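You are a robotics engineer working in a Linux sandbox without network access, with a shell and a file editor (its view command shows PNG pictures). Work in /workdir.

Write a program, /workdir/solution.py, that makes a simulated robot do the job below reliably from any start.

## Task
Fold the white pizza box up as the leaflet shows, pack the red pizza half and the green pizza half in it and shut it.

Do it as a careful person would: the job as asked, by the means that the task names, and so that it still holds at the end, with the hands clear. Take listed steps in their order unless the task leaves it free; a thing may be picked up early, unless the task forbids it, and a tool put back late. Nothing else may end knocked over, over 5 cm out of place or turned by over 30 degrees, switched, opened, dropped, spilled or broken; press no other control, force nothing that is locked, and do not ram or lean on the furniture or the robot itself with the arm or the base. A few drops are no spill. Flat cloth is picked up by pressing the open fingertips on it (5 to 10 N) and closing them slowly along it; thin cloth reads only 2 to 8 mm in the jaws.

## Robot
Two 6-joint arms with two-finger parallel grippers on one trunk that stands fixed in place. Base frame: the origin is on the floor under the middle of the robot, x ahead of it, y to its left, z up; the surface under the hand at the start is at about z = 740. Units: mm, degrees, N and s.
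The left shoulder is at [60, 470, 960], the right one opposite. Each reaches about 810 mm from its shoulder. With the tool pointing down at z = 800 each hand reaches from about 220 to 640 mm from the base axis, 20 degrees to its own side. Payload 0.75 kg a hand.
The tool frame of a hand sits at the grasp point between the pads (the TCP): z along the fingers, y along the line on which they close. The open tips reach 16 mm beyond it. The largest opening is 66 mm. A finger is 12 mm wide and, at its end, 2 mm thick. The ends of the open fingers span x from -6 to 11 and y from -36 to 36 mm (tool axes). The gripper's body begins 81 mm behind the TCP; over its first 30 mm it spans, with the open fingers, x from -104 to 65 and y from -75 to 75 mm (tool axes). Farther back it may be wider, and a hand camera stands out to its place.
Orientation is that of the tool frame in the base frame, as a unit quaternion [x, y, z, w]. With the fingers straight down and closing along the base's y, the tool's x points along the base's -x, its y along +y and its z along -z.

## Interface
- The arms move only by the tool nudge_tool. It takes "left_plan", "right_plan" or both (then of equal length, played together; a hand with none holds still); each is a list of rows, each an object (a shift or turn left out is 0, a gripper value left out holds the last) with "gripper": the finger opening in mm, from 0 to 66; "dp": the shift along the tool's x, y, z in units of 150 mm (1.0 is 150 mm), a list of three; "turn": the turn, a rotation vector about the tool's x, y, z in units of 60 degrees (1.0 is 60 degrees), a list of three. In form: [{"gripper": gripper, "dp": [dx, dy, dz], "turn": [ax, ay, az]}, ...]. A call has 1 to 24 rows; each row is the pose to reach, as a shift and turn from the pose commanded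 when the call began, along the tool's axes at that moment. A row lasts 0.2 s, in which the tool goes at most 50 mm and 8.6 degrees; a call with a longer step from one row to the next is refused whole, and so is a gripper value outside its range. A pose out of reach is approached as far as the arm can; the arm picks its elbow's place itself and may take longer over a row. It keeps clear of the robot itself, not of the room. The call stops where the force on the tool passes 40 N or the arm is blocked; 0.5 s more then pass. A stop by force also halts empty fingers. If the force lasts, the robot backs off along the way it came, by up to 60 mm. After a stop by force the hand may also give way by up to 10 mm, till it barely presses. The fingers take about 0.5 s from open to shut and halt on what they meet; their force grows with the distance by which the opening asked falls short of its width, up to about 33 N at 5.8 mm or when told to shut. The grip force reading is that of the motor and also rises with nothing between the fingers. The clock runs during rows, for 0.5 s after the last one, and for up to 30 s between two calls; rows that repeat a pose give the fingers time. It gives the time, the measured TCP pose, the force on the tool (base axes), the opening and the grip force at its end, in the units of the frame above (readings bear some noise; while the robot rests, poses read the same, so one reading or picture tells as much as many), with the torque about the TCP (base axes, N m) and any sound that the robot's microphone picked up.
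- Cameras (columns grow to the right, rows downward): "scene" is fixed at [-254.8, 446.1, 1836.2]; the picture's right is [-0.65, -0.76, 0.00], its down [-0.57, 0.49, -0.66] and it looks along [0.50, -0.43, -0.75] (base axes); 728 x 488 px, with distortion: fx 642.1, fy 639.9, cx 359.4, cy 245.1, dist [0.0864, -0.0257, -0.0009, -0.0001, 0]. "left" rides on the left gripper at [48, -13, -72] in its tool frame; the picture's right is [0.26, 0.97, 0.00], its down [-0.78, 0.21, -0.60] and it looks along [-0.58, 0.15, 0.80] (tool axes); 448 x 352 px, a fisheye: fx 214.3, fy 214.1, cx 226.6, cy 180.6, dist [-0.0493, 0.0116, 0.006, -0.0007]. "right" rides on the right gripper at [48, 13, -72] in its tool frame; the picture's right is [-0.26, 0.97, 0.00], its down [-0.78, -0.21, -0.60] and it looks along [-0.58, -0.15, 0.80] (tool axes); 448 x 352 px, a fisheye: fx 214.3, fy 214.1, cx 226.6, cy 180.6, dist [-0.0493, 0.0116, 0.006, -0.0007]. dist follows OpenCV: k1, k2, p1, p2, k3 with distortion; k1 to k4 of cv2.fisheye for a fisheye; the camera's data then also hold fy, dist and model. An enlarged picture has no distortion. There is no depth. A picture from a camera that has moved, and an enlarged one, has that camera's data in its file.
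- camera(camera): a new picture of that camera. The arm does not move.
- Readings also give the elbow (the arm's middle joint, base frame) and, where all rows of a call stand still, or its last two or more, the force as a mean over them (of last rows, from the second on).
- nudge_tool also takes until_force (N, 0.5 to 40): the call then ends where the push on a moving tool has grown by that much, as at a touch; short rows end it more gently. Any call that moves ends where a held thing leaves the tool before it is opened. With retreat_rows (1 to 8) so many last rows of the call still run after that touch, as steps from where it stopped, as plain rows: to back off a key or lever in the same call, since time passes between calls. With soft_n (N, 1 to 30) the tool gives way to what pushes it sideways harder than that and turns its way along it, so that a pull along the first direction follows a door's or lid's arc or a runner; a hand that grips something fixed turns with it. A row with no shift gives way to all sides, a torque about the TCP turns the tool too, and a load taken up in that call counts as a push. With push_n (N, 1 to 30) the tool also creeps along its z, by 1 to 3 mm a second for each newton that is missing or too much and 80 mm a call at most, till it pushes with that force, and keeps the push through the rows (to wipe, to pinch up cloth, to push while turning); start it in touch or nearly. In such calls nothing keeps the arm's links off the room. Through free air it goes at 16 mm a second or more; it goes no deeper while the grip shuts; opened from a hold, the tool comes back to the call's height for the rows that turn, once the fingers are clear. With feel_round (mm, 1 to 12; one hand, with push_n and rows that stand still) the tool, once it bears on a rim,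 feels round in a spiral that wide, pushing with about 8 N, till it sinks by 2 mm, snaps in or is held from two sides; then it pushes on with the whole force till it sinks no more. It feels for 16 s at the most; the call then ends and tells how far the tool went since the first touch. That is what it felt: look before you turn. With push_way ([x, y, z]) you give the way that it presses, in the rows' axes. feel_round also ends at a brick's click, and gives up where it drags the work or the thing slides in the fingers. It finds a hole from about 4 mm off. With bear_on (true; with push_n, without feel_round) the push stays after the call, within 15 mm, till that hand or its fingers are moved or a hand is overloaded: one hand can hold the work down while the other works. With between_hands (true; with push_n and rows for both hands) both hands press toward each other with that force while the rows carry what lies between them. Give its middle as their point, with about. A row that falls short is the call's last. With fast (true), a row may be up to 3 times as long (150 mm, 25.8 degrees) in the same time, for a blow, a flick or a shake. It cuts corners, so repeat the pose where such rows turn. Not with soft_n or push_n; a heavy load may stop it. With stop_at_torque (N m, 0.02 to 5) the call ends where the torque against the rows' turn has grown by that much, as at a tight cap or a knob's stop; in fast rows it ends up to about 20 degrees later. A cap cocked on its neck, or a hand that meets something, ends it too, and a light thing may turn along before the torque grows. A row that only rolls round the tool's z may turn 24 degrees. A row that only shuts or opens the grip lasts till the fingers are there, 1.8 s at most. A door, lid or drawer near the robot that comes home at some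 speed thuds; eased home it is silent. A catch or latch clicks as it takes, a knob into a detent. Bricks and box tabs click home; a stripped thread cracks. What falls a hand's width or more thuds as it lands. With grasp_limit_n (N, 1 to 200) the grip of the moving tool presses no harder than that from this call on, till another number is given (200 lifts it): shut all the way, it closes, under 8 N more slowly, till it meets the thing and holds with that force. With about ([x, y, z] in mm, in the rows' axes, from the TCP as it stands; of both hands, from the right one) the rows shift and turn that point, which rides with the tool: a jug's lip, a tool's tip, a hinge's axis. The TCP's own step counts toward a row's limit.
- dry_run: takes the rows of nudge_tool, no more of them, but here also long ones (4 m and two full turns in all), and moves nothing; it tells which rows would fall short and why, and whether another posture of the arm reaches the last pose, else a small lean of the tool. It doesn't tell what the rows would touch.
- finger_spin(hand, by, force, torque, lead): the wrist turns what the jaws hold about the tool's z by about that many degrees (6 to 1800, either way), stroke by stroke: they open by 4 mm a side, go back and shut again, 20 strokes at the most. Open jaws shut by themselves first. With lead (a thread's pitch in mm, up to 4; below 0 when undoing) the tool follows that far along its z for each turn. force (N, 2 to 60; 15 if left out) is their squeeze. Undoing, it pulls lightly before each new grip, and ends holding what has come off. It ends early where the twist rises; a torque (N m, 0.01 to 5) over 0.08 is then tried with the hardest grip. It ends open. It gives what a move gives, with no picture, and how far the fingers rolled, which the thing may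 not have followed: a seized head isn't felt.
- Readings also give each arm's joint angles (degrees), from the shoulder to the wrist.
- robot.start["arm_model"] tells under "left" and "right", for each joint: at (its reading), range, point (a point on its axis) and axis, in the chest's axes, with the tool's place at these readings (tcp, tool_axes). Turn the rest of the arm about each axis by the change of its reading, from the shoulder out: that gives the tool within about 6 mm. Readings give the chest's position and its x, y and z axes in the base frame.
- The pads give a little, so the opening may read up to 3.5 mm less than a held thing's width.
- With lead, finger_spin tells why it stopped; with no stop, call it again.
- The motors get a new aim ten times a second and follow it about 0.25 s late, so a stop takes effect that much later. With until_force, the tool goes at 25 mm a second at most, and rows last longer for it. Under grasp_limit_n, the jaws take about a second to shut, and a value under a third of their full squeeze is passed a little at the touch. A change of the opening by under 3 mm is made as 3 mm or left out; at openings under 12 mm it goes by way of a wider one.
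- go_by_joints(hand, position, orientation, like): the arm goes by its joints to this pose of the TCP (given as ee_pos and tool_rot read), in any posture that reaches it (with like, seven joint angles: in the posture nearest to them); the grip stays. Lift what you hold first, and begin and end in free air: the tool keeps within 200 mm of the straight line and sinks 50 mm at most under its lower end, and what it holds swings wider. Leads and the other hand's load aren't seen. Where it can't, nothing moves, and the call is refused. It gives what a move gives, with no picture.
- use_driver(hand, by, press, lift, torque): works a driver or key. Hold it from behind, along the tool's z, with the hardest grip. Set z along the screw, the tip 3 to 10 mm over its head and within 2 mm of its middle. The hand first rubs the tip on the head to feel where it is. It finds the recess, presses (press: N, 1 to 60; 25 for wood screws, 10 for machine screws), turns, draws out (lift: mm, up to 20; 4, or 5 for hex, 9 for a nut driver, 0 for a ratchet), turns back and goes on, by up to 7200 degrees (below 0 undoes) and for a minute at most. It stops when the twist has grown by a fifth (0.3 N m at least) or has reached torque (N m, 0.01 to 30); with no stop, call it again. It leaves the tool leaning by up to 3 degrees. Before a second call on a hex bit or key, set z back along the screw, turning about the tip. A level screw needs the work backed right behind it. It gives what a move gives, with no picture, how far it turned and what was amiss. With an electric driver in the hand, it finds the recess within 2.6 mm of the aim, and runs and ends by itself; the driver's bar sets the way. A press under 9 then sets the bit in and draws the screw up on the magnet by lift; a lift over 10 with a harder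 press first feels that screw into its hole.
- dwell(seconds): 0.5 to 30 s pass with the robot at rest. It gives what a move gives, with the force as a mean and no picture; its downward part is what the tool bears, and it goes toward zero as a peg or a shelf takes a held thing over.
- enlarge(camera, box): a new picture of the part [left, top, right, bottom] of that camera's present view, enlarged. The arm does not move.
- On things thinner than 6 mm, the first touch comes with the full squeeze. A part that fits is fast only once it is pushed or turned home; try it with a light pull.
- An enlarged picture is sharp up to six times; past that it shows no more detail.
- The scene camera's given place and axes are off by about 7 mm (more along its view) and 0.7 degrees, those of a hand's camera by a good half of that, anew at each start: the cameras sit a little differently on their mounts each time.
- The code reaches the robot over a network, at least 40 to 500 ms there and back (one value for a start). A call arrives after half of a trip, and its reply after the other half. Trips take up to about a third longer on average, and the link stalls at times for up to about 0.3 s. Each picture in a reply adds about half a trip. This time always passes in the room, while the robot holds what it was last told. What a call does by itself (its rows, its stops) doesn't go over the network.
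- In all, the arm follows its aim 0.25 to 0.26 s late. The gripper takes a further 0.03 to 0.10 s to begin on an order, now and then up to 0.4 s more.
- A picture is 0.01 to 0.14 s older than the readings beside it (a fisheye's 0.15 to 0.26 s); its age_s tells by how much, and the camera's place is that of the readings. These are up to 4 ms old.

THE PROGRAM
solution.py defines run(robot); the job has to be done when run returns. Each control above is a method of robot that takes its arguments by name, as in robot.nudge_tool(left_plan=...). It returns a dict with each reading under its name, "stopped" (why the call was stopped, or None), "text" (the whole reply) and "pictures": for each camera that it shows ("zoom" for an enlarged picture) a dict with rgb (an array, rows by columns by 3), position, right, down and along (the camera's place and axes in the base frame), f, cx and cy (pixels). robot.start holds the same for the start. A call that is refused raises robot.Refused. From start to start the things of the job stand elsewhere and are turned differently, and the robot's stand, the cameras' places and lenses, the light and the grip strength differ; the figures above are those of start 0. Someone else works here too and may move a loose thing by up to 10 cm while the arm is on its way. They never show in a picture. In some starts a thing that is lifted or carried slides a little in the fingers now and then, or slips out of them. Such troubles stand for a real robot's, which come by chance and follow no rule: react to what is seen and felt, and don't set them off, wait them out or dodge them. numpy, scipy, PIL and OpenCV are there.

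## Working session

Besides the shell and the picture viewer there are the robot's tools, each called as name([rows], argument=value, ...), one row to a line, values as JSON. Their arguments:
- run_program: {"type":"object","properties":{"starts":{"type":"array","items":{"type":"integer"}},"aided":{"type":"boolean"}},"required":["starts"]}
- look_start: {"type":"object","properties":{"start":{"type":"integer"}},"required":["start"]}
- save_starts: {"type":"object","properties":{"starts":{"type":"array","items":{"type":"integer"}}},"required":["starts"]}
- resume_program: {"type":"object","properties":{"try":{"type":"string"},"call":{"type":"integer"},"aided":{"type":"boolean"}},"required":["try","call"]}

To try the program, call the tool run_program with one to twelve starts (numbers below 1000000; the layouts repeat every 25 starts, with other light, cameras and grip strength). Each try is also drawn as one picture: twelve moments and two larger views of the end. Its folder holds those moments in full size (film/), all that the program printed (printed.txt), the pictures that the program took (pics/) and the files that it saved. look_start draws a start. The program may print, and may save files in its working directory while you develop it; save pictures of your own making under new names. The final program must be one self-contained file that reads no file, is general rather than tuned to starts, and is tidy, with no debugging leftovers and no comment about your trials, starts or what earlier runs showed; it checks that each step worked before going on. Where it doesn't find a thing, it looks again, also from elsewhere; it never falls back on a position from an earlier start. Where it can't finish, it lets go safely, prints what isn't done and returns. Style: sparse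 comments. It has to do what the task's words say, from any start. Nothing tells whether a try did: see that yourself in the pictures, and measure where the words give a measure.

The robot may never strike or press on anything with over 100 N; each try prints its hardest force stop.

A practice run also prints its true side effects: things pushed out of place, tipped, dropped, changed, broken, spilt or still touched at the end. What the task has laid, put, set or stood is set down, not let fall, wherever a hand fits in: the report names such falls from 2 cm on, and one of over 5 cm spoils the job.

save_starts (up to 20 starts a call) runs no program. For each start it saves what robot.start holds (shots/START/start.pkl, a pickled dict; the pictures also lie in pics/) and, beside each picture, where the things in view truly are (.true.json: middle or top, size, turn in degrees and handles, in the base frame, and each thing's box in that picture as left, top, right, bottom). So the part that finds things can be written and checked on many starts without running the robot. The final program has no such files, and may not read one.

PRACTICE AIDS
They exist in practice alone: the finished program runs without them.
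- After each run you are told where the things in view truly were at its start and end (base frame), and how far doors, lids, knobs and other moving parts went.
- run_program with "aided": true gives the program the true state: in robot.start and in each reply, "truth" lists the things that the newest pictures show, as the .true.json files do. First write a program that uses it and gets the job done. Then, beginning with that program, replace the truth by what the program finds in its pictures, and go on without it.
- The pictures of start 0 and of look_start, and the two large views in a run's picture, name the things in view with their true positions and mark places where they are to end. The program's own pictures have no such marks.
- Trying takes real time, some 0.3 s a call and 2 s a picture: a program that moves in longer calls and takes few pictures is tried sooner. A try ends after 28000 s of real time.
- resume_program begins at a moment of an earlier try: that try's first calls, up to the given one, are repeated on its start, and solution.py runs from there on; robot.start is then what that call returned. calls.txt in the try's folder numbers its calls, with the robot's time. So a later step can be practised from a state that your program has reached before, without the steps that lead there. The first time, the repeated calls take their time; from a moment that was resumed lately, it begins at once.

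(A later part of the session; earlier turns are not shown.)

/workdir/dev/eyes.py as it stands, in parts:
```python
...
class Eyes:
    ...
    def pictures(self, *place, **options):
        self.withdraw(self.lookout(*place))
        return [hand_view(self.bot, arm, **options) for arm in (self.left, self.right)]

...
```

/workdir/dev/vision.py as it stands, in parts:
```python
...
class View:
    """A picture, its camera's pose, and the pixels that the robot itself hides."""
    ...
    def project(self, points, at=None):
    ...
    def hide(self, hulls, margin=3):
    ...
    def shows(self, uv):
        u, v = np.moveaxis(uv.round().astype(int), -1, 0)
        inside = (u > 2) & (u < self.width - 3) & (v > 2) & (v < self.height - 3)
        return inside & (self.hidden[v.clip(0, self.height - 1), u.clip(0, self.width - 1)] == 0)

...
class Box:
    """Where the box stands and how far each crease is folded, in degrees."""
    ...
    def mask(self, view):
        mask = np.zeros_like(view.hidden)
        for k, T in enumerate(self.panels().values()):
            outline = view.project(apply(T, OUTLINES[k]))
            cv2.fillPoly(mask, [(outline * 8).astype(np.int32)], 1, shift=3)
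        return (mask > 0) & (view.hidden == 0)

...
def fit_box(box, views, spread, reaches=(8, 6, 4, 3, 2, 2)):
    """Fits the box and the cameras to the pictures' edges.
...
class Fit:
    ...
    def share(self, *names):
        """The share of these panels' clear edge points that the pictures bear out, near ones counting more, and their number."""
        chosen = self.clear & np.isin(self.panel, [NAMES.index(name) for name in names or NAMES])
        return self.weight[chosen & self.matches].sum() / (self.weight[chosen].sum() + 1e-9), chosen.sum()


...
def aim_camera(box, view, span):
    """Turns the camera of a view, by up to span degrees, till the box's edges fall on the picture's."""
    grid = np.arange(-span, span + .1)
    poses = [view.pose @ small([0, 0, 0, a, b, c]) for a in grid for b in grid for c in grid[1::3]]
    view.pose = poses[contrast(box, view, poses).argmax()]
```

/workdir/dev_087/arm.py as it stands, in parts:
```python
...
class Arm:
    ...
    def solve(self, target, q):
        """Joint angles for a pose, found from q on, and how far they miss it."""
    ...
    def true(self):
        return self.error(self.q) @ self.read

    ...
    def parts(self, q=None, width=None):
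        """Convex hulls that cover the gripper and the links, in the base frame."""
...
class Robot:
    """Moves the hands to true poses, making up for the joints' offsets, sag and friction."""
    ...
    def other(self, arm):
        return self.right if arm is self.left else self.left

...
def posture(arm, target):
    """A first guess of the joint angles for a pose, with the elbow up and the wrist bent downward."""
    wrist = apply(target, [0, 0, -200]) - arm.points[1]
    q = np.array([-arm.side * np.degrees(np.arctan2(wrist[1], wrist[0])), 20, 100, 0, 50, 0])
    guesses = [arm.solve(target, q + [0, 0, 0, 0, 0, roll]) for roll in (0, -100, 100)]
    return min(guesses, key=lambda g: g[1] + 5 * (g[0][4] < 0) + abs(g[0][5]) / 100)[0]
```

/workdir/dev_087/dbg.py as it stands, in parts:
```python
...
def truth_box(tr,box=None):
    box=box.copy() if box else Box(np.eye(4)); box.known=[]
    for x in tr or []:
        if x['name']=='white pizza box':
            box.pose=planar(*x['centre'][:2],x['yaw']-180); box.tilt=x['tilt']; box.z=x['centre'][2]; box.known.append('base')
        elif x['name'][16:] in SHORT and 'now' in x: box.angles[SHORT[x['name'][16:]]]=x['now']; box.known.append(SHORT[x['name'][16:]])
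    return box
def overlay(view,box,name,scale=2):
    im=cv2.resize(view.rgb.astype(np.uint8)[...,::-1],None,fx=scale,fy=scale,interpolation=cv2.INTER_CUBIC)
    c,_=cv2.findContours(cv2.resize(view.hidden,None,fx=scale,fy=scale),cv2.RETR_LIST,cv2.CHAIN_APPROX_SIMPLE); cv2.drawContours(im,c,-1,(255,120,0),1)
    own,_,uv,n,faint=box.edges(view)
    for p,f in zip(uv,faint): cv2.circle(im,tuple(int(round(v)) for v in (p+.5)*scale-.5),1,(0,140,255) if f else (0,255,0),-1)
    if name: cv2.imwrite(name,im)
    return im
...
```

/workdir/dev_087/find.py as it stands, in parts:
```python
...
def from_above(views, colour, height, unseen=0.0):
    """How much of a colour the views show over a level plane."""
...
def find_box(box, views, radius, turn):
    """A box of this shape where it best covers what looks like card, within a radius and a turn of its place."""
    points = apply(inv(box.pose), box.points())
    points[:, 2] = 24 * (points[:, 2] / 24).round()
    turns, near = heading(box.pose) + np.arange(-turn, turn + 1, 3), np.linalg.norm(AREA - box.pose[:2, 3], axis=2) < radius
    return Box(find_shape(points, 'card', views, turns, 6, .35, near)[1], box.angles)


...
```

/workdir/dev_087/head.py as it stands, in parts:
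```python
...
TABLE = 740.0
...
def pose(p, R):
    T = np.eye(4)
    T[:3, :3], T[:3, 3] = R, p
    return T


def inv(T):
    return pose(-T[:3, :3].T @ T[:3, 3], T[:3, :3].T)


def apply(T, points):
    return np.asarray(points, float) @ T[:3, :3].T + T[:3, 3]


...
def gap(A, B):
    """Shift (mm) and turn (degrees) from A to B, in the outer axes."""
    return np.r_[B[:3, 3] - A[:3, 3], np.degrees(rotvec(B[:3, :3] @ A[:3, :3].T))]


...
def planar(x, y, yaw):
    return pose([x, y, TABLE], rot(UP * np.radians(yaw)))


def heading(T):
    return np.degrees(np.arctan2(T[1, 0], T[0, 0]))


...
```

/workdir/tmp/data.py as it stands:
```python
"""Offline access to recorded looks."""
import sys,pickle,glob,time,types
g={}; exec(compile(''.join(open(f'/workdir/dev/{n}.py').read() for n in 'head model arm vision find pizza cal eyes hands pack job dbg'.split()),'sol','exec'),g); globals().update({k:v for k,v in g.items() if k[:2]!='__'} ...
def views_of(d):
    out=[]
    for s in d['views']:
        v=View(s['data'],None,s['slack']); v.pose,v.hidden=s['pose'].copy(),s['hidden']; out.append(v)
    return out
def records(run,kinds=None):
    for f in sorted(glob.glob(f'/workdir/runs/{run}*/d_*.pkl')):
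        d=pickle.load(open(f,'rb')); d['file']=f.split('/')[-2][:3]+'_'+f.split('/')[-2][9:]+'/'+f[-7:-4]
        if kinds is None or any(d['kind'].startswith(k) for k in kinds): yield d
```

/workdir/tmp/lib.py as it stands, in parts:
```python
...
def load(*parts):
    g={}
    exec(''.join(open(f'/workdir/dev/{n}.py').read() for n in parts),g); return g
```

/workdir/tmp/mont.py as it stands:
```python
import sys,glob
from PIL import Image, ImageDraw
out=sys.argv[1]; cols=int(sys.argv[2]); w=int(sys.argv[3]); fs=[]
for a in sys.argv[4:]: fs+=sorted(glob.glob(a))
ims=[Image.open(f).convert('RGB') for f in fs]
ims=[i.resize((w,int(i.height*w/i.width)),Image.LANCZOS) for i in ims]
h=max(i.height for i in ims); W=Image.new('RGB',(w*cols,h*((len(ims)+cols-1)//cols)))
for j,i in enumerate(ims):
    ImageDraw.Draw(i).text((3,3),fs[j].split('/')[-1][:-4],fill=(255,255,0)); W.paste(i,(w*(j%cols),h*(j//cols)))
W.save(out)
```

```bash
cd /workdir && python3 tmp/mont.py tmp/m.png 3 600 runs/093_start619/pics/007_left.png runs/093_start619/pics/008_right.png runs/093_start619/pics/009_scene.png runs/093_start619/pics/012_left.png runs/093_start619/pics/013_right.png runs/093_start619/pics/015_scene.png; cat runs/093_start619/calls.txt | cut -c1-200; cat runs/093_start619/pics/007_left.json; cat dev/dbg.py dev/lab.py
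```

```text
1 1.6 s nudge_tool
2 3.0 s nudge_tool
3 4.0 s go_by_joints
4 5.0 s go_by_joints
5 6.4 s nudge_tool
6 6.7 s camera
7 7.0 s camera
8 7.4 s camera
9 10.7 s nudge_tool
10 12.2 s nudge_tool
11 12.4 s camera
12 12.8 s camera
13 13.2 s camera
14 17.4 s nudge_tool
15 18.7 s nudge_tool
16 19.0 s camera
17 19.4 s camera
18 19.8 s camera
19 23.1 s nudge_tool
20 24.5 s nudge_tool
21 24.8 s camera
22 25.2 s camera
23 25.6 s camera
24 28.1 s nudge_tool
25 29.5 s nudge_tool
{"position": [297.3, 114.4, 1152.7], "right": [-0.2338, 0.9395, -0.2502], "down": [0.7287, 0.3397, 0.5946], "along": [0.6436, -0.0434, -0.764], "f": 214.3, "cx": 226.6, "cy": 180.6, "fy": 214.1, "dist": [-0.0493, 0.0116, 0.006, -0.0007], "model": "fisheye", "age_s": 0.215}

import pickle
np.set_printoptions(precision=1, suppress=True, linewidth=220)
SHORT={'lid':'lid','right lid wing':'wingR','left lid wing':'wingL','inner wall':'inner','wall top':'top','lid flap':'flap','front wall':'front','back wall':'back','right back ear':'bearR','left back ear':'bearL','right front ear':'fearR','left front ear':'fearL','left side':'sideL','right side':'sideR'}
def truth_box(tr,box=None):
    box=box.copy() if box else Box(np.eye(4)); box.known=[]
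    for x in tr or []:
        if x['name']=='white pizza box':
            box.pose=planar(*x['centre'][:2],x['yaw']-180); box.tilt=x['tilt']; box.z=x['centre'][2]; box.known.append('base')
        elif x['name'][16:] in SHORT and 'now' in x: box.angles[SHORT[x['name'][16:]]]=x['now']; box.known.append(SHORT[x['name'][16:]])
    return box
def overlay(view,box,name,scale=2):
    im=cv2.resize(view.rgb.astype(np.uint8)[...,::-1],None,fx=scale,fy=scale,interpolation=cv2.INTER_CUBIC)
    c,_=cv2.findContours(cv2.resize(view.hidden,None,fx=scale,fy=scale),cv2.RETR_LIST,cv2.CHAIN_APPROX_SIMPLE); cv2.drawContours(im,c,-1,(255,120,0),1)
    own,_,uv,n,faint=box.edges(view)
    for p,f in zip(uv,faint): cv2.circle(im,tuple(int(round(v)) for v in (p+.5)*scale-.5),1,(0,140,255) if f else (0,255,0),-1)
    if name: cv2.imwrite(name,im)
    return im
import base64
STATE=None
def tell(bot,box,label='',look=None):
    r=bot.call('camera',camera=look) if look else bot.last
    t=truth_box(r.get('truth'),box)
    rel=inv(box.pose)@shifted(t.pose,getattr(bot,'frame',0))
    print(label,'| box',rel[:2,3],'%.0f'%np.degrees(np.arctan2(rel[1,0],rel[0,0])),*(['tilt',t.tilt,'z',t.z] if getattr(t,'tilt',0) else []),' '.join(f'{n}={t.angles[n]:.1f}' for n in HINGES if n in t.known and abs(t.angles[n])>.9 and (abs(t.angles[n]-box.angles[n])>.6 or label[:1]=='!')),
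          *([f'| {a.hand[0]} {apply(inv(box.pose),a.tip)} F{(box.pose[:3,:3].T@a.force).round()} w{a.width:.0f}' for a in bot.arms.values()] if label[-1:]=='+' else []),bot.heard)
    bot.heard=''
    return t
from scipy.optimize import nnls
def hull_gap(A,B):
    if (np.maximum(A.min(0)-B.max(0),B.min(0)-A.max(0))>60).any(): return 60.
    D=(A[:,None]-B).reshape(-1,3)
    w,r=nnls(np.vstack([D.T,np.full(len(D),1e3)]),np.r_[0,0,0,1e3])
    return float(np.linalg.norm(D.T@w/w.sum()))
PARTS=['f+','f-','rail','cam','body','dummy']
def hands_gap(TL,wl,TR,wr):
    return min((hull_gap(apply(TL,a),apply(TR,b)),PARTS[i],PARTS[j]) for i,a in enumerate(hand_parts(wl,1)) for j,b in enumerate(hand_parts(wr,-1)))
PLATFORM=block((-200,182),(-700,700),(790,835))
def slabs(box):
    P=box.panels()
    return {n:apply(P[n],[(x,y,z) for x,y in PANELS[n][3] for z in (-1.5,1.5)]) for n in NAMES}
def surround(T,w,side,box=None,fingers=False):
    """Smallest gap of the hand's body to platform, table and (if given) box panels."""
    out=[]
    for i,h in enumerate(hand_parts(w,side)):
        h=apply(T,h); out.append((hull_gap(h,PLATFORM),PARTS[i],'platform'))
        if i>1 or h[:,2].min()<TABLE-3: out.append((h[:,2].min()-TABLE,PARTS[i],'table'))
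        if box and (i>1 or fingers): out+=[(hull_gap(h,s),PARTS[i],n) for n,s in slabs(box).items()]
    return min(out)


WAIT=False; ADOPT=None; TRACE=(); PEEK=None; STOP=None; QUIET=True
import traceback,time
LOG=[]; JOB=[]; TRUTH={}; SHOTS=[]
def true_box(job):
    if not TRUTH: return None
    job.tbox=truth_box(list(TRUTH.values()),job.tbox)
    return Box(job.gauge@job.tbox.pose,job.tbox.angles)
def true_halves(job):
    return {n:job.gauge@pose(np.array(x['centre'])-8*UP,rot(UP*np.radians(x['yaw']))) for n in ('red','green') if (x:=TRUTH.get(n+' pizza half'))}
_hand_view=hand_view
def hand_view(bot,arm,*a,**k):
    v=_hand_view(bot,arm,*a,**k); SHOTS.append(dict(data=dict(v.data),pose=v.pose.copy(),hidden=v.hidden,slack=v.slack,q=arm.q,hand=arm.hand,true=arm.true)); return v
def state(job):
    return dict(box=(job.box.pose.copy(),dict(job.box.angles)),halves={n:h.pose for n,h in job.halves.items()},board=job.board,edge=job.edge,locked=job.locked,tries=dict(job.tries),heard=job.bot.heard)
def record(job,kind,before,**more):
    t=true_box(job); job.count+=1
    pickle.dump(dict(kind=kind,views=SHOTS[:],before=before,after=state(job),truth=t and (t.pose,t.angles),halves=true_halves(job),clock=job.bot.clock,**more),open('d_%03d.pkl'%job.count,'wb'))
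    SHOTS.clear(); return t
def save(job,name):
    pickle.dump(dict(clock=job.bot.clock,calls=job.bot.calls,arms={h:a.__dict__ for h,a in job.bot.arms.items()},gauge=job.gauge,tbox=(job.tbox.pose,job.tbox.angles),count=job.count,**state(job)),open(f'ck_{name}.pkl','wb'))
def where():
    return '<'.join(f'{f.name}:{f.lineno}' for f in traceback.extract_stack()[::-1] if f.filename=='solution.py' and f.name not in('where','call','reach','work','move','play','step','do','run','<genexpr>'))[:50]
_play=Robot.play
def play(self,rows,grip,options):
    try: _play(self,rows,grip,options)
    finally: note(self,rows)
def note(self,rows):
    if not LOG: return
    LOG[-1]['arms']={a.hand:dict(q=a.q,aimq=a.solve(a.aim,a.q)[0],sag=a.sag(a.q)-a.bias,bias=a.bias,tip=a.tip,goal=apply(a.goal,TIP),push=a.push,force=a.force,width=a.width,true=a.true) for a in rows}
    LOG[-1]['box']=JOB[0].box.pose; LOG[-1]['frame']=JOB[0].gauge[:3,3]
Robot.play=play
def dump(): pickle.dump(LOG,open('log.pkl','wb'))
_call=Robot.call
def call(self,name,**k):
    self.calls=getattr(self,'calls',0)+1; job=JOB[0]
    r=self.last=_call(self,name,**k); self.clock=r.get('clock',getattr(self,'clock',0))
    if r.get('stopped'): print('   stop',self.calls,where(),r['stopped'][11:66])
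    LOG.append(dict(n=self.calls,name=name,now=job.now,where=where(),text=r['text'],rows=max([len(v) for n,v in k.items() if n[-4:]=='plan'] or [0])))
    if r.get('truth'):
        for x in r['truth']: TRUTH[x['name']]=x
        t=truth_box(r['truth'],job.tbox); LOG[-1]['truth']=(job.gauge@t.pose,{k:t.angles[k] for k in t.known if k!='base'}); LOG[-1]['halves']=true_halves(job)
    if r.get('heard') and (job.now not in('front','top') or 'click' not in str(r['heard'])): print('   heard:',r['heard'],where())
    if job.now in TRACE and name=='nudge_tool':
        if PEEK:
            self.calls+=1; self.last=_call(self,'camera',camera=PEEK)
 
            if job.now!='lid': print('     ',*[f"{x['name'][:3]} {apply(inv(job.box.pose)@job.gauge,np.array(x['centre']))} {x['yaw']:.0f} t{x['tilt']:.0f}" for x in self.last['truth'] if 'half' in x['name'] and 'goal' not in x['name']],end='')
        self.frame=job.gauge[:3,3]; h=self.heard; tell(self,job.box,'   +'); self.heard=h
    return r
Robot.call=call
def show(box,prev,name=''):
    return ' '.join(f'{n if n!=name else ""}={v:.0f}' for n,v in box.angles.items() if abs(v-prev[n])>(0 if n==name else 6))
def errors(job,t,name):
    if not t: return ''
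    e=gap(t.pose,job.box.pose)[[0,1,5]]; out=[f'{e}'] if abs(e).max()>3 else []
    out+=[f'{n}:{t.angles[n]:.0f}>{v:.0f}' for n,v in job.box.angles.items() if abs(v-t.angles[n])>(3 if n==name else 7)]
    for n,T in true_halves(job).items():
        if n in job.halves and not job.tries['lid'] and abs(e:=gap(T,job.halves[n].pose)).max()>5: out.append(f'{n}{e.round()}')
    return ' !'+' '.join(out) if out else ''
_read=read_box; SHARES=[]
def read_box(*a):
    r=_read(*a); SHARES.append(r.share); return r
_step=Job.step
def step(job,name,action,expected,worked):
    job.now=name; before=state(job); SHARES.clear()
    try: _step(job,name,action,expected,worked)
    finally:
        t=record(job,name,before,expected=(expected.pose,expected.angles),worked=worked); moved=gap(expected.pose,job.box.pose)[[0,1,5]]
        print(job.count,name,show(job.box,before['box'][1],name),*([moved.round()] if abs(moved).max()>(8 if name=='place' else 4) else []),*[f's{s:.2f}' for s in SHARES if s<.6],
              *([gap(job.box.pose,h.pose)[[0,1,5]].round() for h in job.halves.values() if h.pose[0,3]<450 or not h.packed(job.box) and h.name==name] if name in('red','green','aside') else []),
              *(['c%d'%job.bot.heard.count('click')] if name in('front','top') else []),errors(job,t,name),end='; ',flush=True)
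        save(job,job.count); dump()
    if name==STOP: raise SystemExit
Job.step=step
def recorded(f,kind):
    def wrapped(job,*a,**k):
        before=state(job); held=SHOTS[:]; SHOTS.clear()
        try: return f(job,*a,**k)
        finally: record(job,kind+' '+job.now,before); SHOTS[:]=held
    return wrapped
Job.confirm=recorded(Job.confirm,'confirm'); Job.sight=recorded(Job.sight,'sight'); Job.aim=recorded(Job.aim,'aim')
_calibrate=calibrate
def calibrate(bot,box):
    job=JOB[0]; first=box.pose.copy(); record(job,'survey',state(job)); ok=_calibrate(bot,box); record(job,'cal',state(job))
    if TRUTH: job.gauge=box.pose@inv(job.tbox.pose); print('first',gap(job.tbox.pose,first)[[0,1,5]].round(),'gauge',gap(job.tbox.pose,box.pose)[[0,1,5]].round(),end=' ')
    if not ok: print('CAL BAD')
    return ok
_survey=Job.survey
def survey(job):
    JOB[:]=[job]; job.count=0; job.now=''; job.tbox=Box(np.eye(4)); job.gauge=np.eye(4)
    if STATE:
        bot=job.bot; st=bot.robot.start; S=[pickle.loads(base64.b64decode(s)) for s in STATE]
        s=min(S,key=lambda s:abs(s['clock']-st['clock'])); print('resume',s['count'],s['clock'],st['clock'])
        for h,a in bot.arms.items(): a.__dict__=s['arms'][h]
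        bot.calls,bot.clock,bot.heard,bot.astray=s['calls'],s['clock'],s['heard'],False
        job.box,job.tbox,job.gauge,job.count,job.board,job.locked=Box(*s['box']),Box(*s['tbox']),s['gauge'],s['count'],s['board'],s['locked']
        job.edge=s.get('edge',0); job.halves={n:Half(n,T) for n,T in s['halves'].items()}; job.tries=Counter(s['tries'])
        if ADOPT is not None:
            for a in bot.arms.values(): a.update(st)
            bot.take_stock(); bot.calls,bot.heard,job.locked,job.tries=0,'click click',LOCKED,Counter(ADOPT); job.now='adopt'
            job.pictures(300,-30,215); scene_view(bot); t=true_box(job); views=job.look([t.copy(**LOCKED)])
            if job.lid_up(): job.look_for_halves(views)
            print('true',{k:round(v) for k,v in t.angles.items()},errors(job,t,''),[gap(job.box.pose,h.pose)[[0,1,5]].round() for h in job.halves.values()]); record(job,'adopt',state(job))
        return
    _survey(job); record(job,'start',state(job)); save(job,job.count); H=true_halves(job); e=''
    if len(H)==2: r,g=(T[:3,3] for T in H.values()); d=unit(r-g); e='(%.0f)'%((r[0]+g[0])/2-58*abs(d[1])-90*abs(d[0]))
    print('box %.0f %.0f %.0f near %.0f edge %.0f board %.0f'%(*job.box.pose[:2,3],heading(job.box.pose),job.near_room(),job.edge,job.board),e)
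Job.survey=survey
_arm=Arm.__init__
def arm_init(self,hand,start):
    if not STATE: _arm(self,hand,start)
Arm.__init__=arm_init
_run=run
def run(robot):
    try:
        _run(robot)
        if WAIT: robot.dwell(seconds=30); robot.dwell(seconds=30)
    except SystemExit: pass
    finally: dump()
DROP=[]
_plan=Job.plan; _aim=Job.aim
def plan(job,half,x):
    p=_plan(job,half,x)
    if p and DROP and DROP[0] is not None:
        arm,grip,way=p; X=[gap(job.box.pose,T)[0] for T in way]; k=next((k for k in range(2,len(way)-1) if X[k]<DROP[0]),len(way)-2)
        T=blend(way[k-1],way[k],np.clip((X[k-1]-DROP[0])/(X[k-1]-X[k]),0,1)); return arm,grip,way[:k]+[T,T]
    return p
def aim(job,arm,*a):
    if DROP and DROP.pop(0) is not None:
        job.bot.carrying=False; job.bot.move({arm:arm.goal},{arm:56},rest=3); raise Retry('DROP')
    return _aim(job,arm,*a)
Job.plan=plan; Job.aim=aim
```

View /workdir/tmp/m.png

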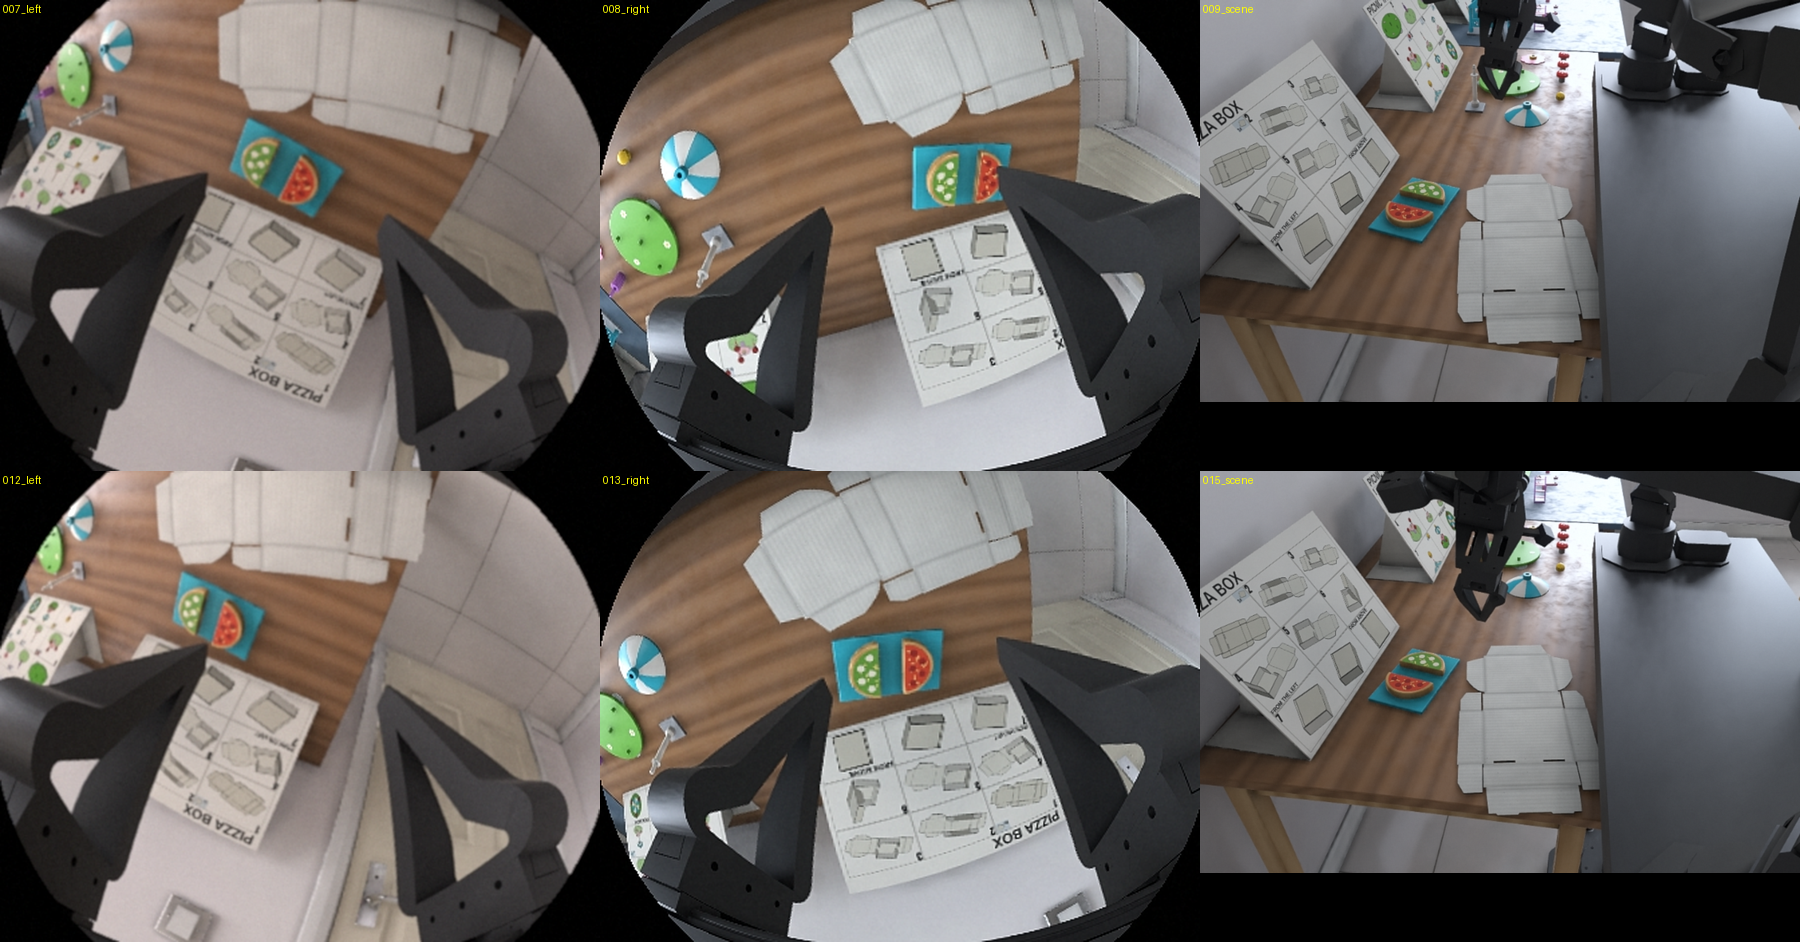

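```bash
cd /workdir && cat dev/arm.py | head -170; python3 - <<'E'
import pickle
L=pickle.load(open('runs/093_start619/log.pkl','rb'))
print(L[5].keys()); print(L[5]['text'][:1500])
E
ls shots | head -50; ls runs | wc -l
```

```text
# ---------------------------------------------------------------- the arms
TIP = np.array([3.4, 0.0, 16.5])                        # middle of the shut fingertips, tool axes
FRICTION = np.array([.29, .58, .36, .13, .10, .27])     # degrees by which each joint trails its aim
SAG = np.array([0, .135, .135, 0, 0, 0])                # degrees per N m of the arm's own weight
GIVE = np.array([.55, .27, .25, .6, .25, 3.0])          # degrees per N m of a load


def block(x, y, z):
    return np.array([(a, b, c) for a in x for b in y for c in z], float)


def hand_parts(width, side):
    """Convex hulls that cover the gripper, in tool axes."""
    finger = np.vstack([block((-1.6, 8.4), (0, 2.5), [16.5]), block((-25, 19), (5.5, 25), [-40]),
                        block((-27, 30), (7, 26), (-48, -60)), block((-20, 20), (7, 26), [-78])])
    finger[:, 1] += width / 2
    return [finger, finger * [1, -1, 1], block((-22, 22), (-75, 75), (-76, -106)),
            block((38, 66), (-13 * side - 14, -13 * side + 14), (-71, -95)), block((-36, 32), (-24, 24), (-100, -215)),
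            np.vstack([block((-62, -100), (-23, 23), [-100]), block((-30, -114), (-23, 23), (-118, -142))])]


class Arm:
    """An arm's kinematics, with what has been learned of its joint offsets and its camera's mount."""

    def __init__(self, hand, start):
        model = start['arm_model'][hand]
        self.hand, self.side = hand, 1 if hand == 'left' else -1
        self.used = [k for k, axis in enumerate(model['axis']) if np.any(axis)]
        chest = pose(start['chest position'], np.array(start['chest axes']).T)
        self.zero = np.array(model['at'])[self.used]
        self.limits = np.array(model['range'])[self.used]
        self.points = apply(chest, np.array(model['point'])[self.used])
        self.axes = unit(np.array(model['axis'])[self.used] @ chest[:3, :3].T)
        self.tool = chest @ pose(model['tcp'], Rotation.from_matrix(np.array(model['tool_axes']).T).as_matrix())
        self.offsets, self.base, self.mount, self.bias = np.zeros(6), np.zeros(3), np.zeros(6), np.zeros(6)
        self.update(start)
        self.aim, self.goal, self.push, self.trim = self.read, self.read, np.zeros(3), np.zeros(3)

    def update(self, reply):
        self.read = pose(reply[self.hand + '_ee_pos'], Rotation.from_quat(reply[self.hand + '_tool_rot']).as_matrix())
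        self.q = np.array(reply[self.hand + '_joint angles'])[self.used]
        self.width = reply[self.hand + '_width']
        self.force = np.array(reply[self.hand + '_force'])

    def forward(self, q):
        """The tool's pose, each joint's axis and a point on it."""
        R, p = np.eye(3), np.zeros(3)
        axes, points = [], []
        for angle, axis, point in zip(np.radians(q - self.zero), self.axes, self.points):
            axes.append(R @ axis)
            points.append(R @ point + p)
            R = R @ rot(axis * angle)
            p = points[-1] - R @ point
        return pose(p, R) @ self.tool, np.array(axes), np.array(points)

    def jacobian(self, q):
        T, axes, points = self.forward(q)
        return T, np.vstack([np.cross(axes, T[:3, 3] - points).T * np.pi / 180, axes.T])

    def solve(self, target, q):
        """Joint angles for a pose, found from q on, and how far they miss it."""
        weight = np.array([1, 1, 1, 4, 4, 4.0])
        for _ in range(40):
            T, J = self.jacobian(q)
            miss, J = gap(T, target) * weight, J * weight[:, None]
            step = np.linalg.solve(J.T @ J + .02 * np.eye(6), J.T @ miss)
            if abs(step).max() < .01:
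                break
            q = np.clip(q + step * min(1, 12 / abs(step).max()), *self.limits.T)
        return q, np.linalg.norm(miss)

    def joints_for(self, target, q):
        """The joint readings at which the tool truly is at the target."""
        q, miss = self.solve(shifted(target, -self.base - self.trim), q + self.offsets)
        return q - self.offsets, miss

    def spans(self, target):
        """Whether the arm's length and the shoulder's range let the wrist get to where this pose needs it."""
        x, y, z = apply(target, [0, 0, -200]) - self.points[1]
        return np.linalg.norm([x, y, z]) < 596 and np.hypot(np.hypot(x, y) - 301, min(z - 53, 0)) < 298

    def follows(self, poses, bend=12):
        """Whether the arm can pass through the poses with its wrist bent at least so far."""
        q = posture(self, poses[0])
        for target in poses:
            q, miss = self.joints_for(target, q)
            if miss > 1 or q[4] < bend:
                return False
        return True

    def error(self, q):
        """The map from where the tool is read to where it is."""
        return shifted(self.forward(q + self.offsets)[0], self.base + self.trim) @ inv(self.forward(q)[0])

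    def sag(self, q):
        T, axes, points = self.forward(q)
        loads = [(8, 1, .4 * points[1] + .6 * points[2]), (7, 2, .45 * points[2] + .55 * points[4]),
                 (8, 5, apply(T, [-10, 0, -120]))]
        torque = [sum(w * axes[j] @ np.cross(at - points[j], UP) for w, k, at in loads if k >= j) for j in range(6)]
        return SAG * torque / 1000 + self.bias

    def strain(self, q, push):
        """How far the joints' aims must lie ahead for the fingertips to push with that force."""
        T, axes, points = self.forward(q)
        return GIVE * (np.cross(axes, apply(T, TIP) - points) @ push) / 1000

    @property
    def true(self):
        return self.error(self.q) @ self.read

    @property
    def tip(self):
        return apply(self.true, TIP)

    def parts(self, q=None, width=None):
        """Convex hulls that cover the gripper and the links, in the base frame."""
        T, _, points = self.forward((self.q if q is None else q) + self.offsets)
        hulls = [apply(T, part) for part in hand_parts(self.width if width is None else width, self.side)]
        cube = block((-1, 1), (-1, 1), (-1, 1))
        for a, b, radius in ((1, 2, 42), (2, 4, 32)):
            hulls.append(np.vstack([points[a] + radius * cube, points[b] + radius * cube]))
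        return [hull + self.base for hull in hulls]


def tool_at(point, R, finger=0.0):
    """The tool's pose that puts a fingertip (so far along the tool's y from the middle) at a point."""
    return pose(point - R @ (TIP + [0, finger, 0]), R)


class Robot:
    """Moves the hands to true poses, making up for the joints' offsets, sag and friction."""

    def __init__(self, robot):
        self.robot = robot
        self.arms = {hand: Arm(hand, robot.start) for hand in HANDS}
        self.left, self.right = self.arms.values()
        self.heard, self.carrying, self.astray = '', False, True

    def call(self, name, **arguments):
        try:
            reply = getattr(self.robot, name)(**arguments)
        except self.robot.Refused as reason:
            raise Retry(f'{name} was refused: {reason}') from None
        if 'left_ee_pos' in reply:
            for arm in self.arms.values():
                arm.update(reply)
        self.heard += str(reply.get('heard', ''))
        return reply

    def other(self, arm):
        return self.right if arm is self.left else self.left

    def swing(self, arm, target):
        """A long way through free air; it also makes the commanded pose known again."""
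        q, _ = arm.joints_for(target, posture(arm, target))
        aim = arm.forward(q + arm.sag(q))[0]
        self.call('go_by_joints', hand=arm.hand, position=aim[:3, 3].tolist(), like=np.insert(q, 2, 0).tolist(),
                  orientation=Rotation.from_matrix(aim[:3, :3]).as_quat().tolist())
        arm.aim, arm.goal = aim, target

    def aims(self, arm, rows):
        """Poses to command so that the tool passes through the given ones with the given pushes."""
        q = arm.solve(arm.read, arm.q)[0]
        last = q + arm.strain(q, arm.push)
        way = np.clip((arm.solve(arm.aim, q)[0] - last - arm.sag(q)) / FRICTION, -1, 1)
        aims = []
        for target, push in rows:
            q, miss = arm.joints_for(target, q)
dict_keys(['n', 'name', 'now', 'where', 'text', 'rows', 'truth', 'halves'])
taken
0
1
10
103
11
110
119
12
122
13
14
15
16
17
18
19
2
20
21
22
23
24
3
4
5
6
7
8
9
145
```

```bash
cd /workdir && cat > tmp/t_survey.py <<'E'
"""Replays survey's first detection on a run's saved pictures."""
import sys,json,os,re; sys.path.insert(0,'/workdir/tmp')
from data import *
from PIL import Image
start=pickle.load(open('/workdir/shots/0/start.pkl','rb'))
class R: pass
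R.start=start
def pic(f):
    d=json.load(open(f[:-3]+'json')); d['rgb']=np.array(Image.open(f).convert('RGB')); return d
def triples(run):
    F=sorted(glob.glob(f'/workdir/runs/{run}/pics/*.png'))[3:]
    for k in range(0,min(len(F)-2,12),3):
        if [f.split('_')[-1] for f in F[k:k+3]]==['left.png','right.png','scene.png']: yield F[k:k+3]
        else: break
def views_from(files):
    bot=Robot(R); P=[pic(f) for f in files]
    for arm,p in zip((bot.left,bot.right),P):
        mount=inv(arm.read)@View(start['pictures'][arm.hand]).given
        arm.read=View(p).given@inv(mount); arm.q=arm.solve(arm.read,posture(arm,arm.read))[0]
    V=[]
    for arm,p in zip((bot.left,bot.right),P):
        v=View(p,np.eye(4),(15,4)); v.hide(arm.parts()[:3]+bot.other(arm).parts()); V.append(v)
    v=View(P[2]); v.hide(bot.left.parts()+bot.right.parts())
    return V+[v]
def truth_of(run):
    s=int(run.split('start')[1])%25
    t=json.load(open(glob.glob(f'/workdir/shots/{s}/**/*scene*.true.json',recursive=True)[0])); t=t if isinstance(t,list) else t.get('things',t)
    return truth_box(t)
if __name__=='__main__':
    run=sys.argv[1]; t=truth_of(run); print('truth',t.pose[:2,3],heading(t.pose)); box=Box(planar(380,0,0)); rows=[]
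    for files in triples(run):
        V=views_from(files); box=find_box(box,V,300,66); print('found',box.pose[:2,3],heading(box.pose),end=' ')
        ims=[overlay(v,box,None,1) for v in V]
        for v,s in zip(V,(9,9,2)): aim_camera(box,v,s); print(gap(v.given,v.pose)[3:].round(),end='')
        fit=fit_box(box,V,{'shift':20,'turn':5}); print(box.pose[:2,3],heading(box.pose),fit.share())
        ims.append(cv2.cvtColor((from_above(V,'card',0,.35)*255).astype(np.uint8),cv2.COLOR_GRAY2BGR))
        rows.append(np.hstack([cv2.resize(i,(i.shape[1]*352//i.shape[0],352)) for i in ims]))
    cv2.imwrite('/workdir/tmp/m.png',np.vstack(rows[:3]))
E
OMP_NUM_THREADS=1 python3 tmp/t_survey.py 093_start619
```

```text
truth [299. 118.] 10.000000000000004
found [672.  68.] 14.999999999999998 [-7.  6.  5.][-4.  1.  3.][ 2.  2. -1.][683.7  69.6] 14.181064443338247 (np.float64(0.23965934195431843), np.int64(1101))
found [696.  84.] 8.181064443338247 [-5.  0.  6.][-4.  4.  7.][ 2. -0.  2.][718.9  91.3] 6.706192705311304 (np.float64(0.25670658033151467), np.int64(1158))
found [696.  64.] 6.706192705311304 [ 4. -3. -6.][-4.  1.  3.][2. 0. 1.][699.6  70.7] 6.873580003222086 (np.float64(0.20991389207425193), np.int64(914))
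found [700.  64.] 6.873580003222086 [-7.  2.  4.][-3.  1.  0.][-1.  1. -0.][741.7  37.5] 4.03162175220607 (np.float64(0.21341794694615637), np.int64(1109))
```

View /workdir/tmp/m.png

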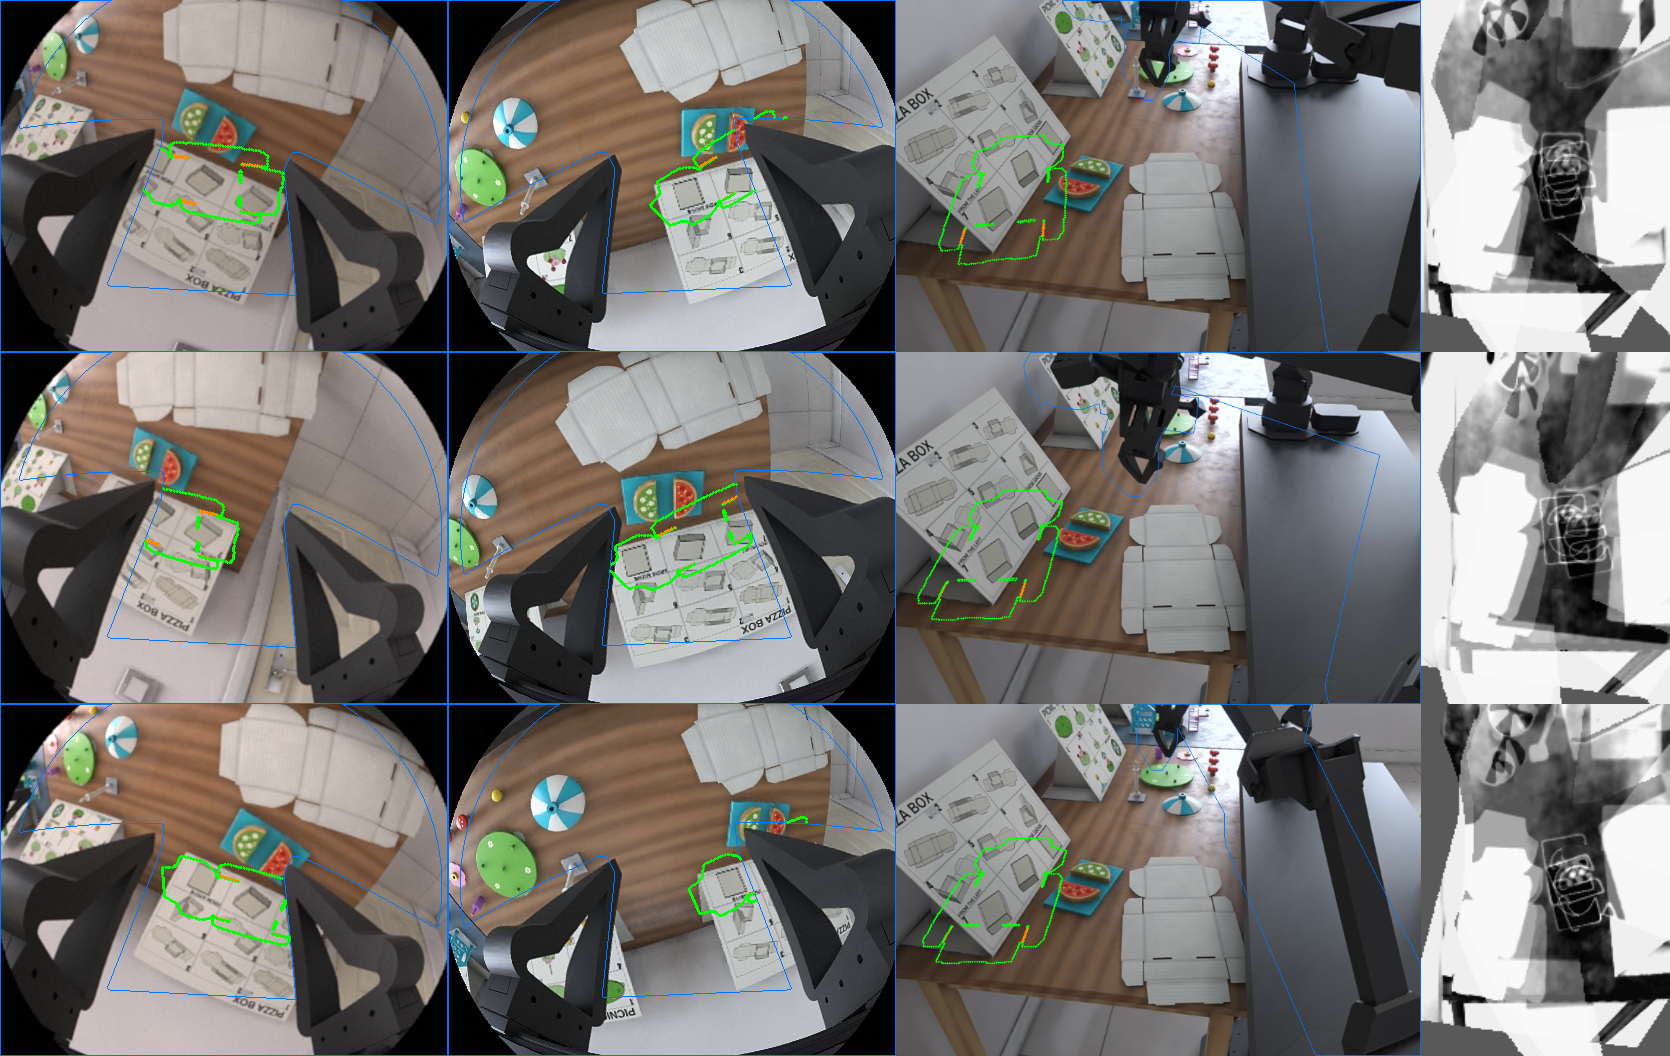

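```bash
cd /workdir && cat > tmp/t_col.py <<'E'
import sys; sys.path.insert(0,'/workdir/tmp')
from t_survey import *
seen=set(); rows=[]
for run in sorted(os.listdir('/workdir/runs'))[::-1]:
    if 'start' not in run or int(run[:3])<66: continue
    s=int(run.split('start')[1])
    if s in seen: continue
    T=list(triples(run))
    if not T: continue
    seen.add(s); V=views_from(T[0]); box=truth_of(run)
    for v,sp in zip(V,(9,9,2)): aim_camera(box,v,sp)
    fit=fit_box(box,V,{'shift':20,'turn':5}); out=[]
    for v in V:
        m=box.mask(v); im=cv2.GaussianBlur(v.rgb,(0,0),1)+1
        P=np.array([(x,y,TABLE) for x in range(270,470,8) for y in range(-330,170,8)],float)
        L=apply(inv(box.pose),P); P=P[(abs(L[:,0])>125)|(L[:,1]<-280)]
        uv=v.project(P); uv=uv[v.shows(uv)].round().astype(int); w=im[uv[:,1],uv[:,0]]; c=im[m]
        out+=[*np.percentile(w[:,2]/w[:,0],[50,80]),np.median(c[:,2]/c[:,0]) if len(c) else np.nan,np.median(w.min(1))/np.median(c.min(1)) if len(c) else np.nan]
    rows.append([s,fit.share()[0],*out])
rows=np.array(rows); np.set_printoptions(precision=2)
print(len(rows)); print(np.nanpercentile(rows,[0,10,50,90,100],axis=0)); print(rows[rows[:,0]==619])
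print(rows[np.argsort(-rows[:,[2,6]].max(1))[:5]])
E
OMP_NUM_THREADS=1 python3 tmp/t_col.py; cat dev/pizza.py
```

```text
# ---------------------------------------------------------------- the pizza halves
def sauce_outline():
    """Points round the sauce on a half, with tangents and outward ways."""
    arc = np.array([(cosd(a), sind(a), 0) for a in np.linspace(-84, 84, 36)])
    cut = np.array([(-23.7, y, 16) for y in np.linspace(-39, 39, 24)])
    out = np.vstack([arc, np.tile([-1, 0, 0], (len(cut), 1))])
    return np.vstack([43.3 * arc + [-25, 0, 16], cut]), np.cross(UP, out), out


SAUCE_EDGE = sauce_outline()
SAUCE = np.array([(x - 25, y, 16) for x in range(2, 44, 2) for y in range(-44, 45, 2) if np.hypot(x, y) < 43], float)


class Half:
    """A pizza half. Its frame lies under the middle of it, with x toward the round side."""

    def __init__(self, name, place):
        self.name, self.pose, self.share = name, place, 0.0

    def outline(self):
        angles = np.linspace(-90, 90, 19)
        return apply(self.pose, np.c_[49.5 * cosd(angles) - 25, 49.5 * sind(angles), np.full(19, 16)])

    def packed(self, box):
        """Whether it lies flat and lengthwise on the base, clear of where the wings and the flap will go."""
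        x, y, z = apply(inv(box.pose), self.outline()).T
        return np.ptp(x) < 70 and abs(x).max() < 67 and y.max() < 59 and y.min() > -68 and z.max() < CARD + 24

    def fit(self, views, box, lift=3.0, tilt=3.0):
        """Fits the pose, and a small shift of each picture, to the sauce's outline; share tells how much of it is borne out."""
        prior = np.diag(1 / np.r_[10, 10, lift, tilt, tilt, 10, [1.0, 1.0] * len(views)] ** 2)
        x, panels = np.zeros(len(prior)), box.panels()
        for reach in (12, 9, 6, 4, 3, 2, 2):
            points, along, out = apply(self.pose, SAUCE_EDGE[0]), *(v @ self.pose[:3, :3].T for v in SAUCE_EDGE[1:])
            rows, found, weights, shown = [], [], [], []
            for view, own, shift in zip(views, np.eye(len(views)), x[6:].reshape(-1, 2)):
                eye = view.pose[:3, 3]
                zoom = max(1.0, view.data['f'] / np.linalg.norm(self.pose[:3, 3] - eye))
                uv, n = view.normals(points, along, out)
                G = np.stack([((view.project(points + .1 * e) - uv) * n).sum(1) / .1 / zoom for e in np.eye(3)], 1)
                uv += shift * zoom
                d, strength = find_edges(view.colours[self.name] + .3, uv, n, round(reach * zoom))
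                shown.append(view.shows(uv) & ~box.covers(eye, points, panels, -1, True))
                rows.append(np.hstack([G, np.radians(np.cross(points - self.pose[:3, 3], G)), np.kron(own, n)]))
                found.append(d / zoom)
                weights.append(shown[-1] & (strength * zoom > .1) & view.shows(uv + d[:, None] * n))
            J, d, weight, step = np.vstack(rows), np.concatenate(found), np.concatenate(weights), np.zeros(len(x))
            for _ in range(4):
                w = weight / (1 + ((d - J @ step) / (.3 * reach)) ** 2)
                step = np.linalg.solve(J.T @ (J * w[:, None]) + prior, J.T @ (w * d) - prior @ x)
            x += step
            self.pose = pose(self.pose[:3, 3] + step[:3], rot(np.radians(step[3:6])) @ self.pose[:3, :3])
        self.share = (weight & (abs(d - J @ step) < 1.2)).sum() / max(np.sum(shown), 45)
        if self.pose[2, 2] > cosd(8):
            self.pose = pose(self.pose[:3, 3], rot(UP * np.radians(heading(self.pose))))
        return self


def find_half(name, views, box):
    """A half wherever it lies or leans, or None. Other things may have its colour, so several patches are tried."""
    best, untried = None, True
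    for _ in range(4):
        score, patch = find_shape(SAUCE + 5 * UP, name, views, range(0, 360, 30), 3, 0, untried)
        if score < .05 or best and best.share > .8:
            break
        near = np.linalg.norm(AREA - patch[:2, 3], axis=2) < 70
        untried, least = untried & ~near, .55 if np.linalg.norm(gap(box.pose, patch)[:2]) < 300 else .72
        for height, lift, tilt in ((5, 2, 1.5), (5, 8, 15), (22, 8, 15), (40, 8, 15)):
            place = find_shape(SAUCE + height * UP, name, views, range(0, 360, 10), 3, 0, near)[1]
            half = Half(name, shifted(place, height * UP)).fit(views, box, lift, tilt)
            if half.share > (best.share + .12 if best else least):
                best = half
    return bestTraceback (most recent call last):
  File "/workdir/tmp/t_col.py", line 18, in <module>
    out+=[*np.percentile(w[:,2]/w[:,0],[50,80]),np.median(c[:,2]/c[:,0]) if len(c) else np.nan,np.median(w.min(1))/np.median(c.min(1)) if len(c) else np.nan]
           ~~~~~~~~~~~~~^^^^^^^^^^^^^^^^^^^^^^^
    return _quantile_unchecked(
        a, q, axis, out, overwrite_input, method, keepdims, weights)
    return _ureduce(a,
                    func=_quantile_ureduce_func,
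    ...<5 lines>...
                    overwrite_input=overwrite_input,
                    method=method)
    r = func(a, **kwargs)
    result = _quantile(arr,
                       quantiles=q,
    ...<2 lines>...
                       out=out,
                       weights=wgt)
    slices_having_nans = np.isnan(arr[-1, ...])
                                  ~~~^^^^^^^^^
IndexError: index -1 is out of bounds for axis 0 with size 0
```

```bash
cd /workdir && sed -i 's/        out+=\[\*np.percentile/        if len(w)<20: out+=[np.nan]*4; continue\n        out+=[*np.percentile/' tmp/t_col.py && OMP_NUM_THREADS=1 python3 tmp/t_col.py 2>&1 | tail -15
```

```text
39
[[300.     0.93   0.42   0.43   0.78   0.35   0.44   0.46   0.79   0.29   0.37   0.4    0.72   0.3 ]
 [313.6    0.96   0.49   0.53   0.83   0.43   0.46   0.48   0.82   0.37   0.45   0.46   0.82   0.36]
 [422.     0.99   0.55   0.6    0.88   0.48   0.5    0.52   0.89   0.4    0.51   0.52   0.89   0.41]
 [618.2    1.     0.6    0.65   0.93   0.53   0.55   0.57   0.95   0.43   0.64   0.71   0.97   0.56]
 [623.     1.     0.68   0.8    0.99   0.56   0.6    0.62   1.04   0.47   0.83   0.93   1.02   0.78]]
[[619.     0.95   0.59   0.63   0.91   0.53   0.58   0.6    1.02   0.42   0.83   0.93   1.02   0.78]]
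[[321.     0.99   0.68   0.8    0.99   0.52   0.56   0.57   0.95   0.41   0.72   0.88   1.01   0.53]
 [316.     0.99   0.63   0.68   0.97   0.52   0.6    0.62   1.04   0.43   0.52   0.54   0.93   0.43]
 [621.     0.97   0.61   0.64   0.92   0.52   0.53   0.54   0.88   0.43   0.5    0.51   0.9    0.36]
 [410.     0.99   0.6    0.65   0.94   0.48   0.54   0.56   0.95   0.39   0.51   0.52   0.91   0.36]
 [411.     0.99   0.6    0.67   0.93   0.5    0.49   0.52   0.89   0.39   0.54   0.55   0.99   0.38]]
```

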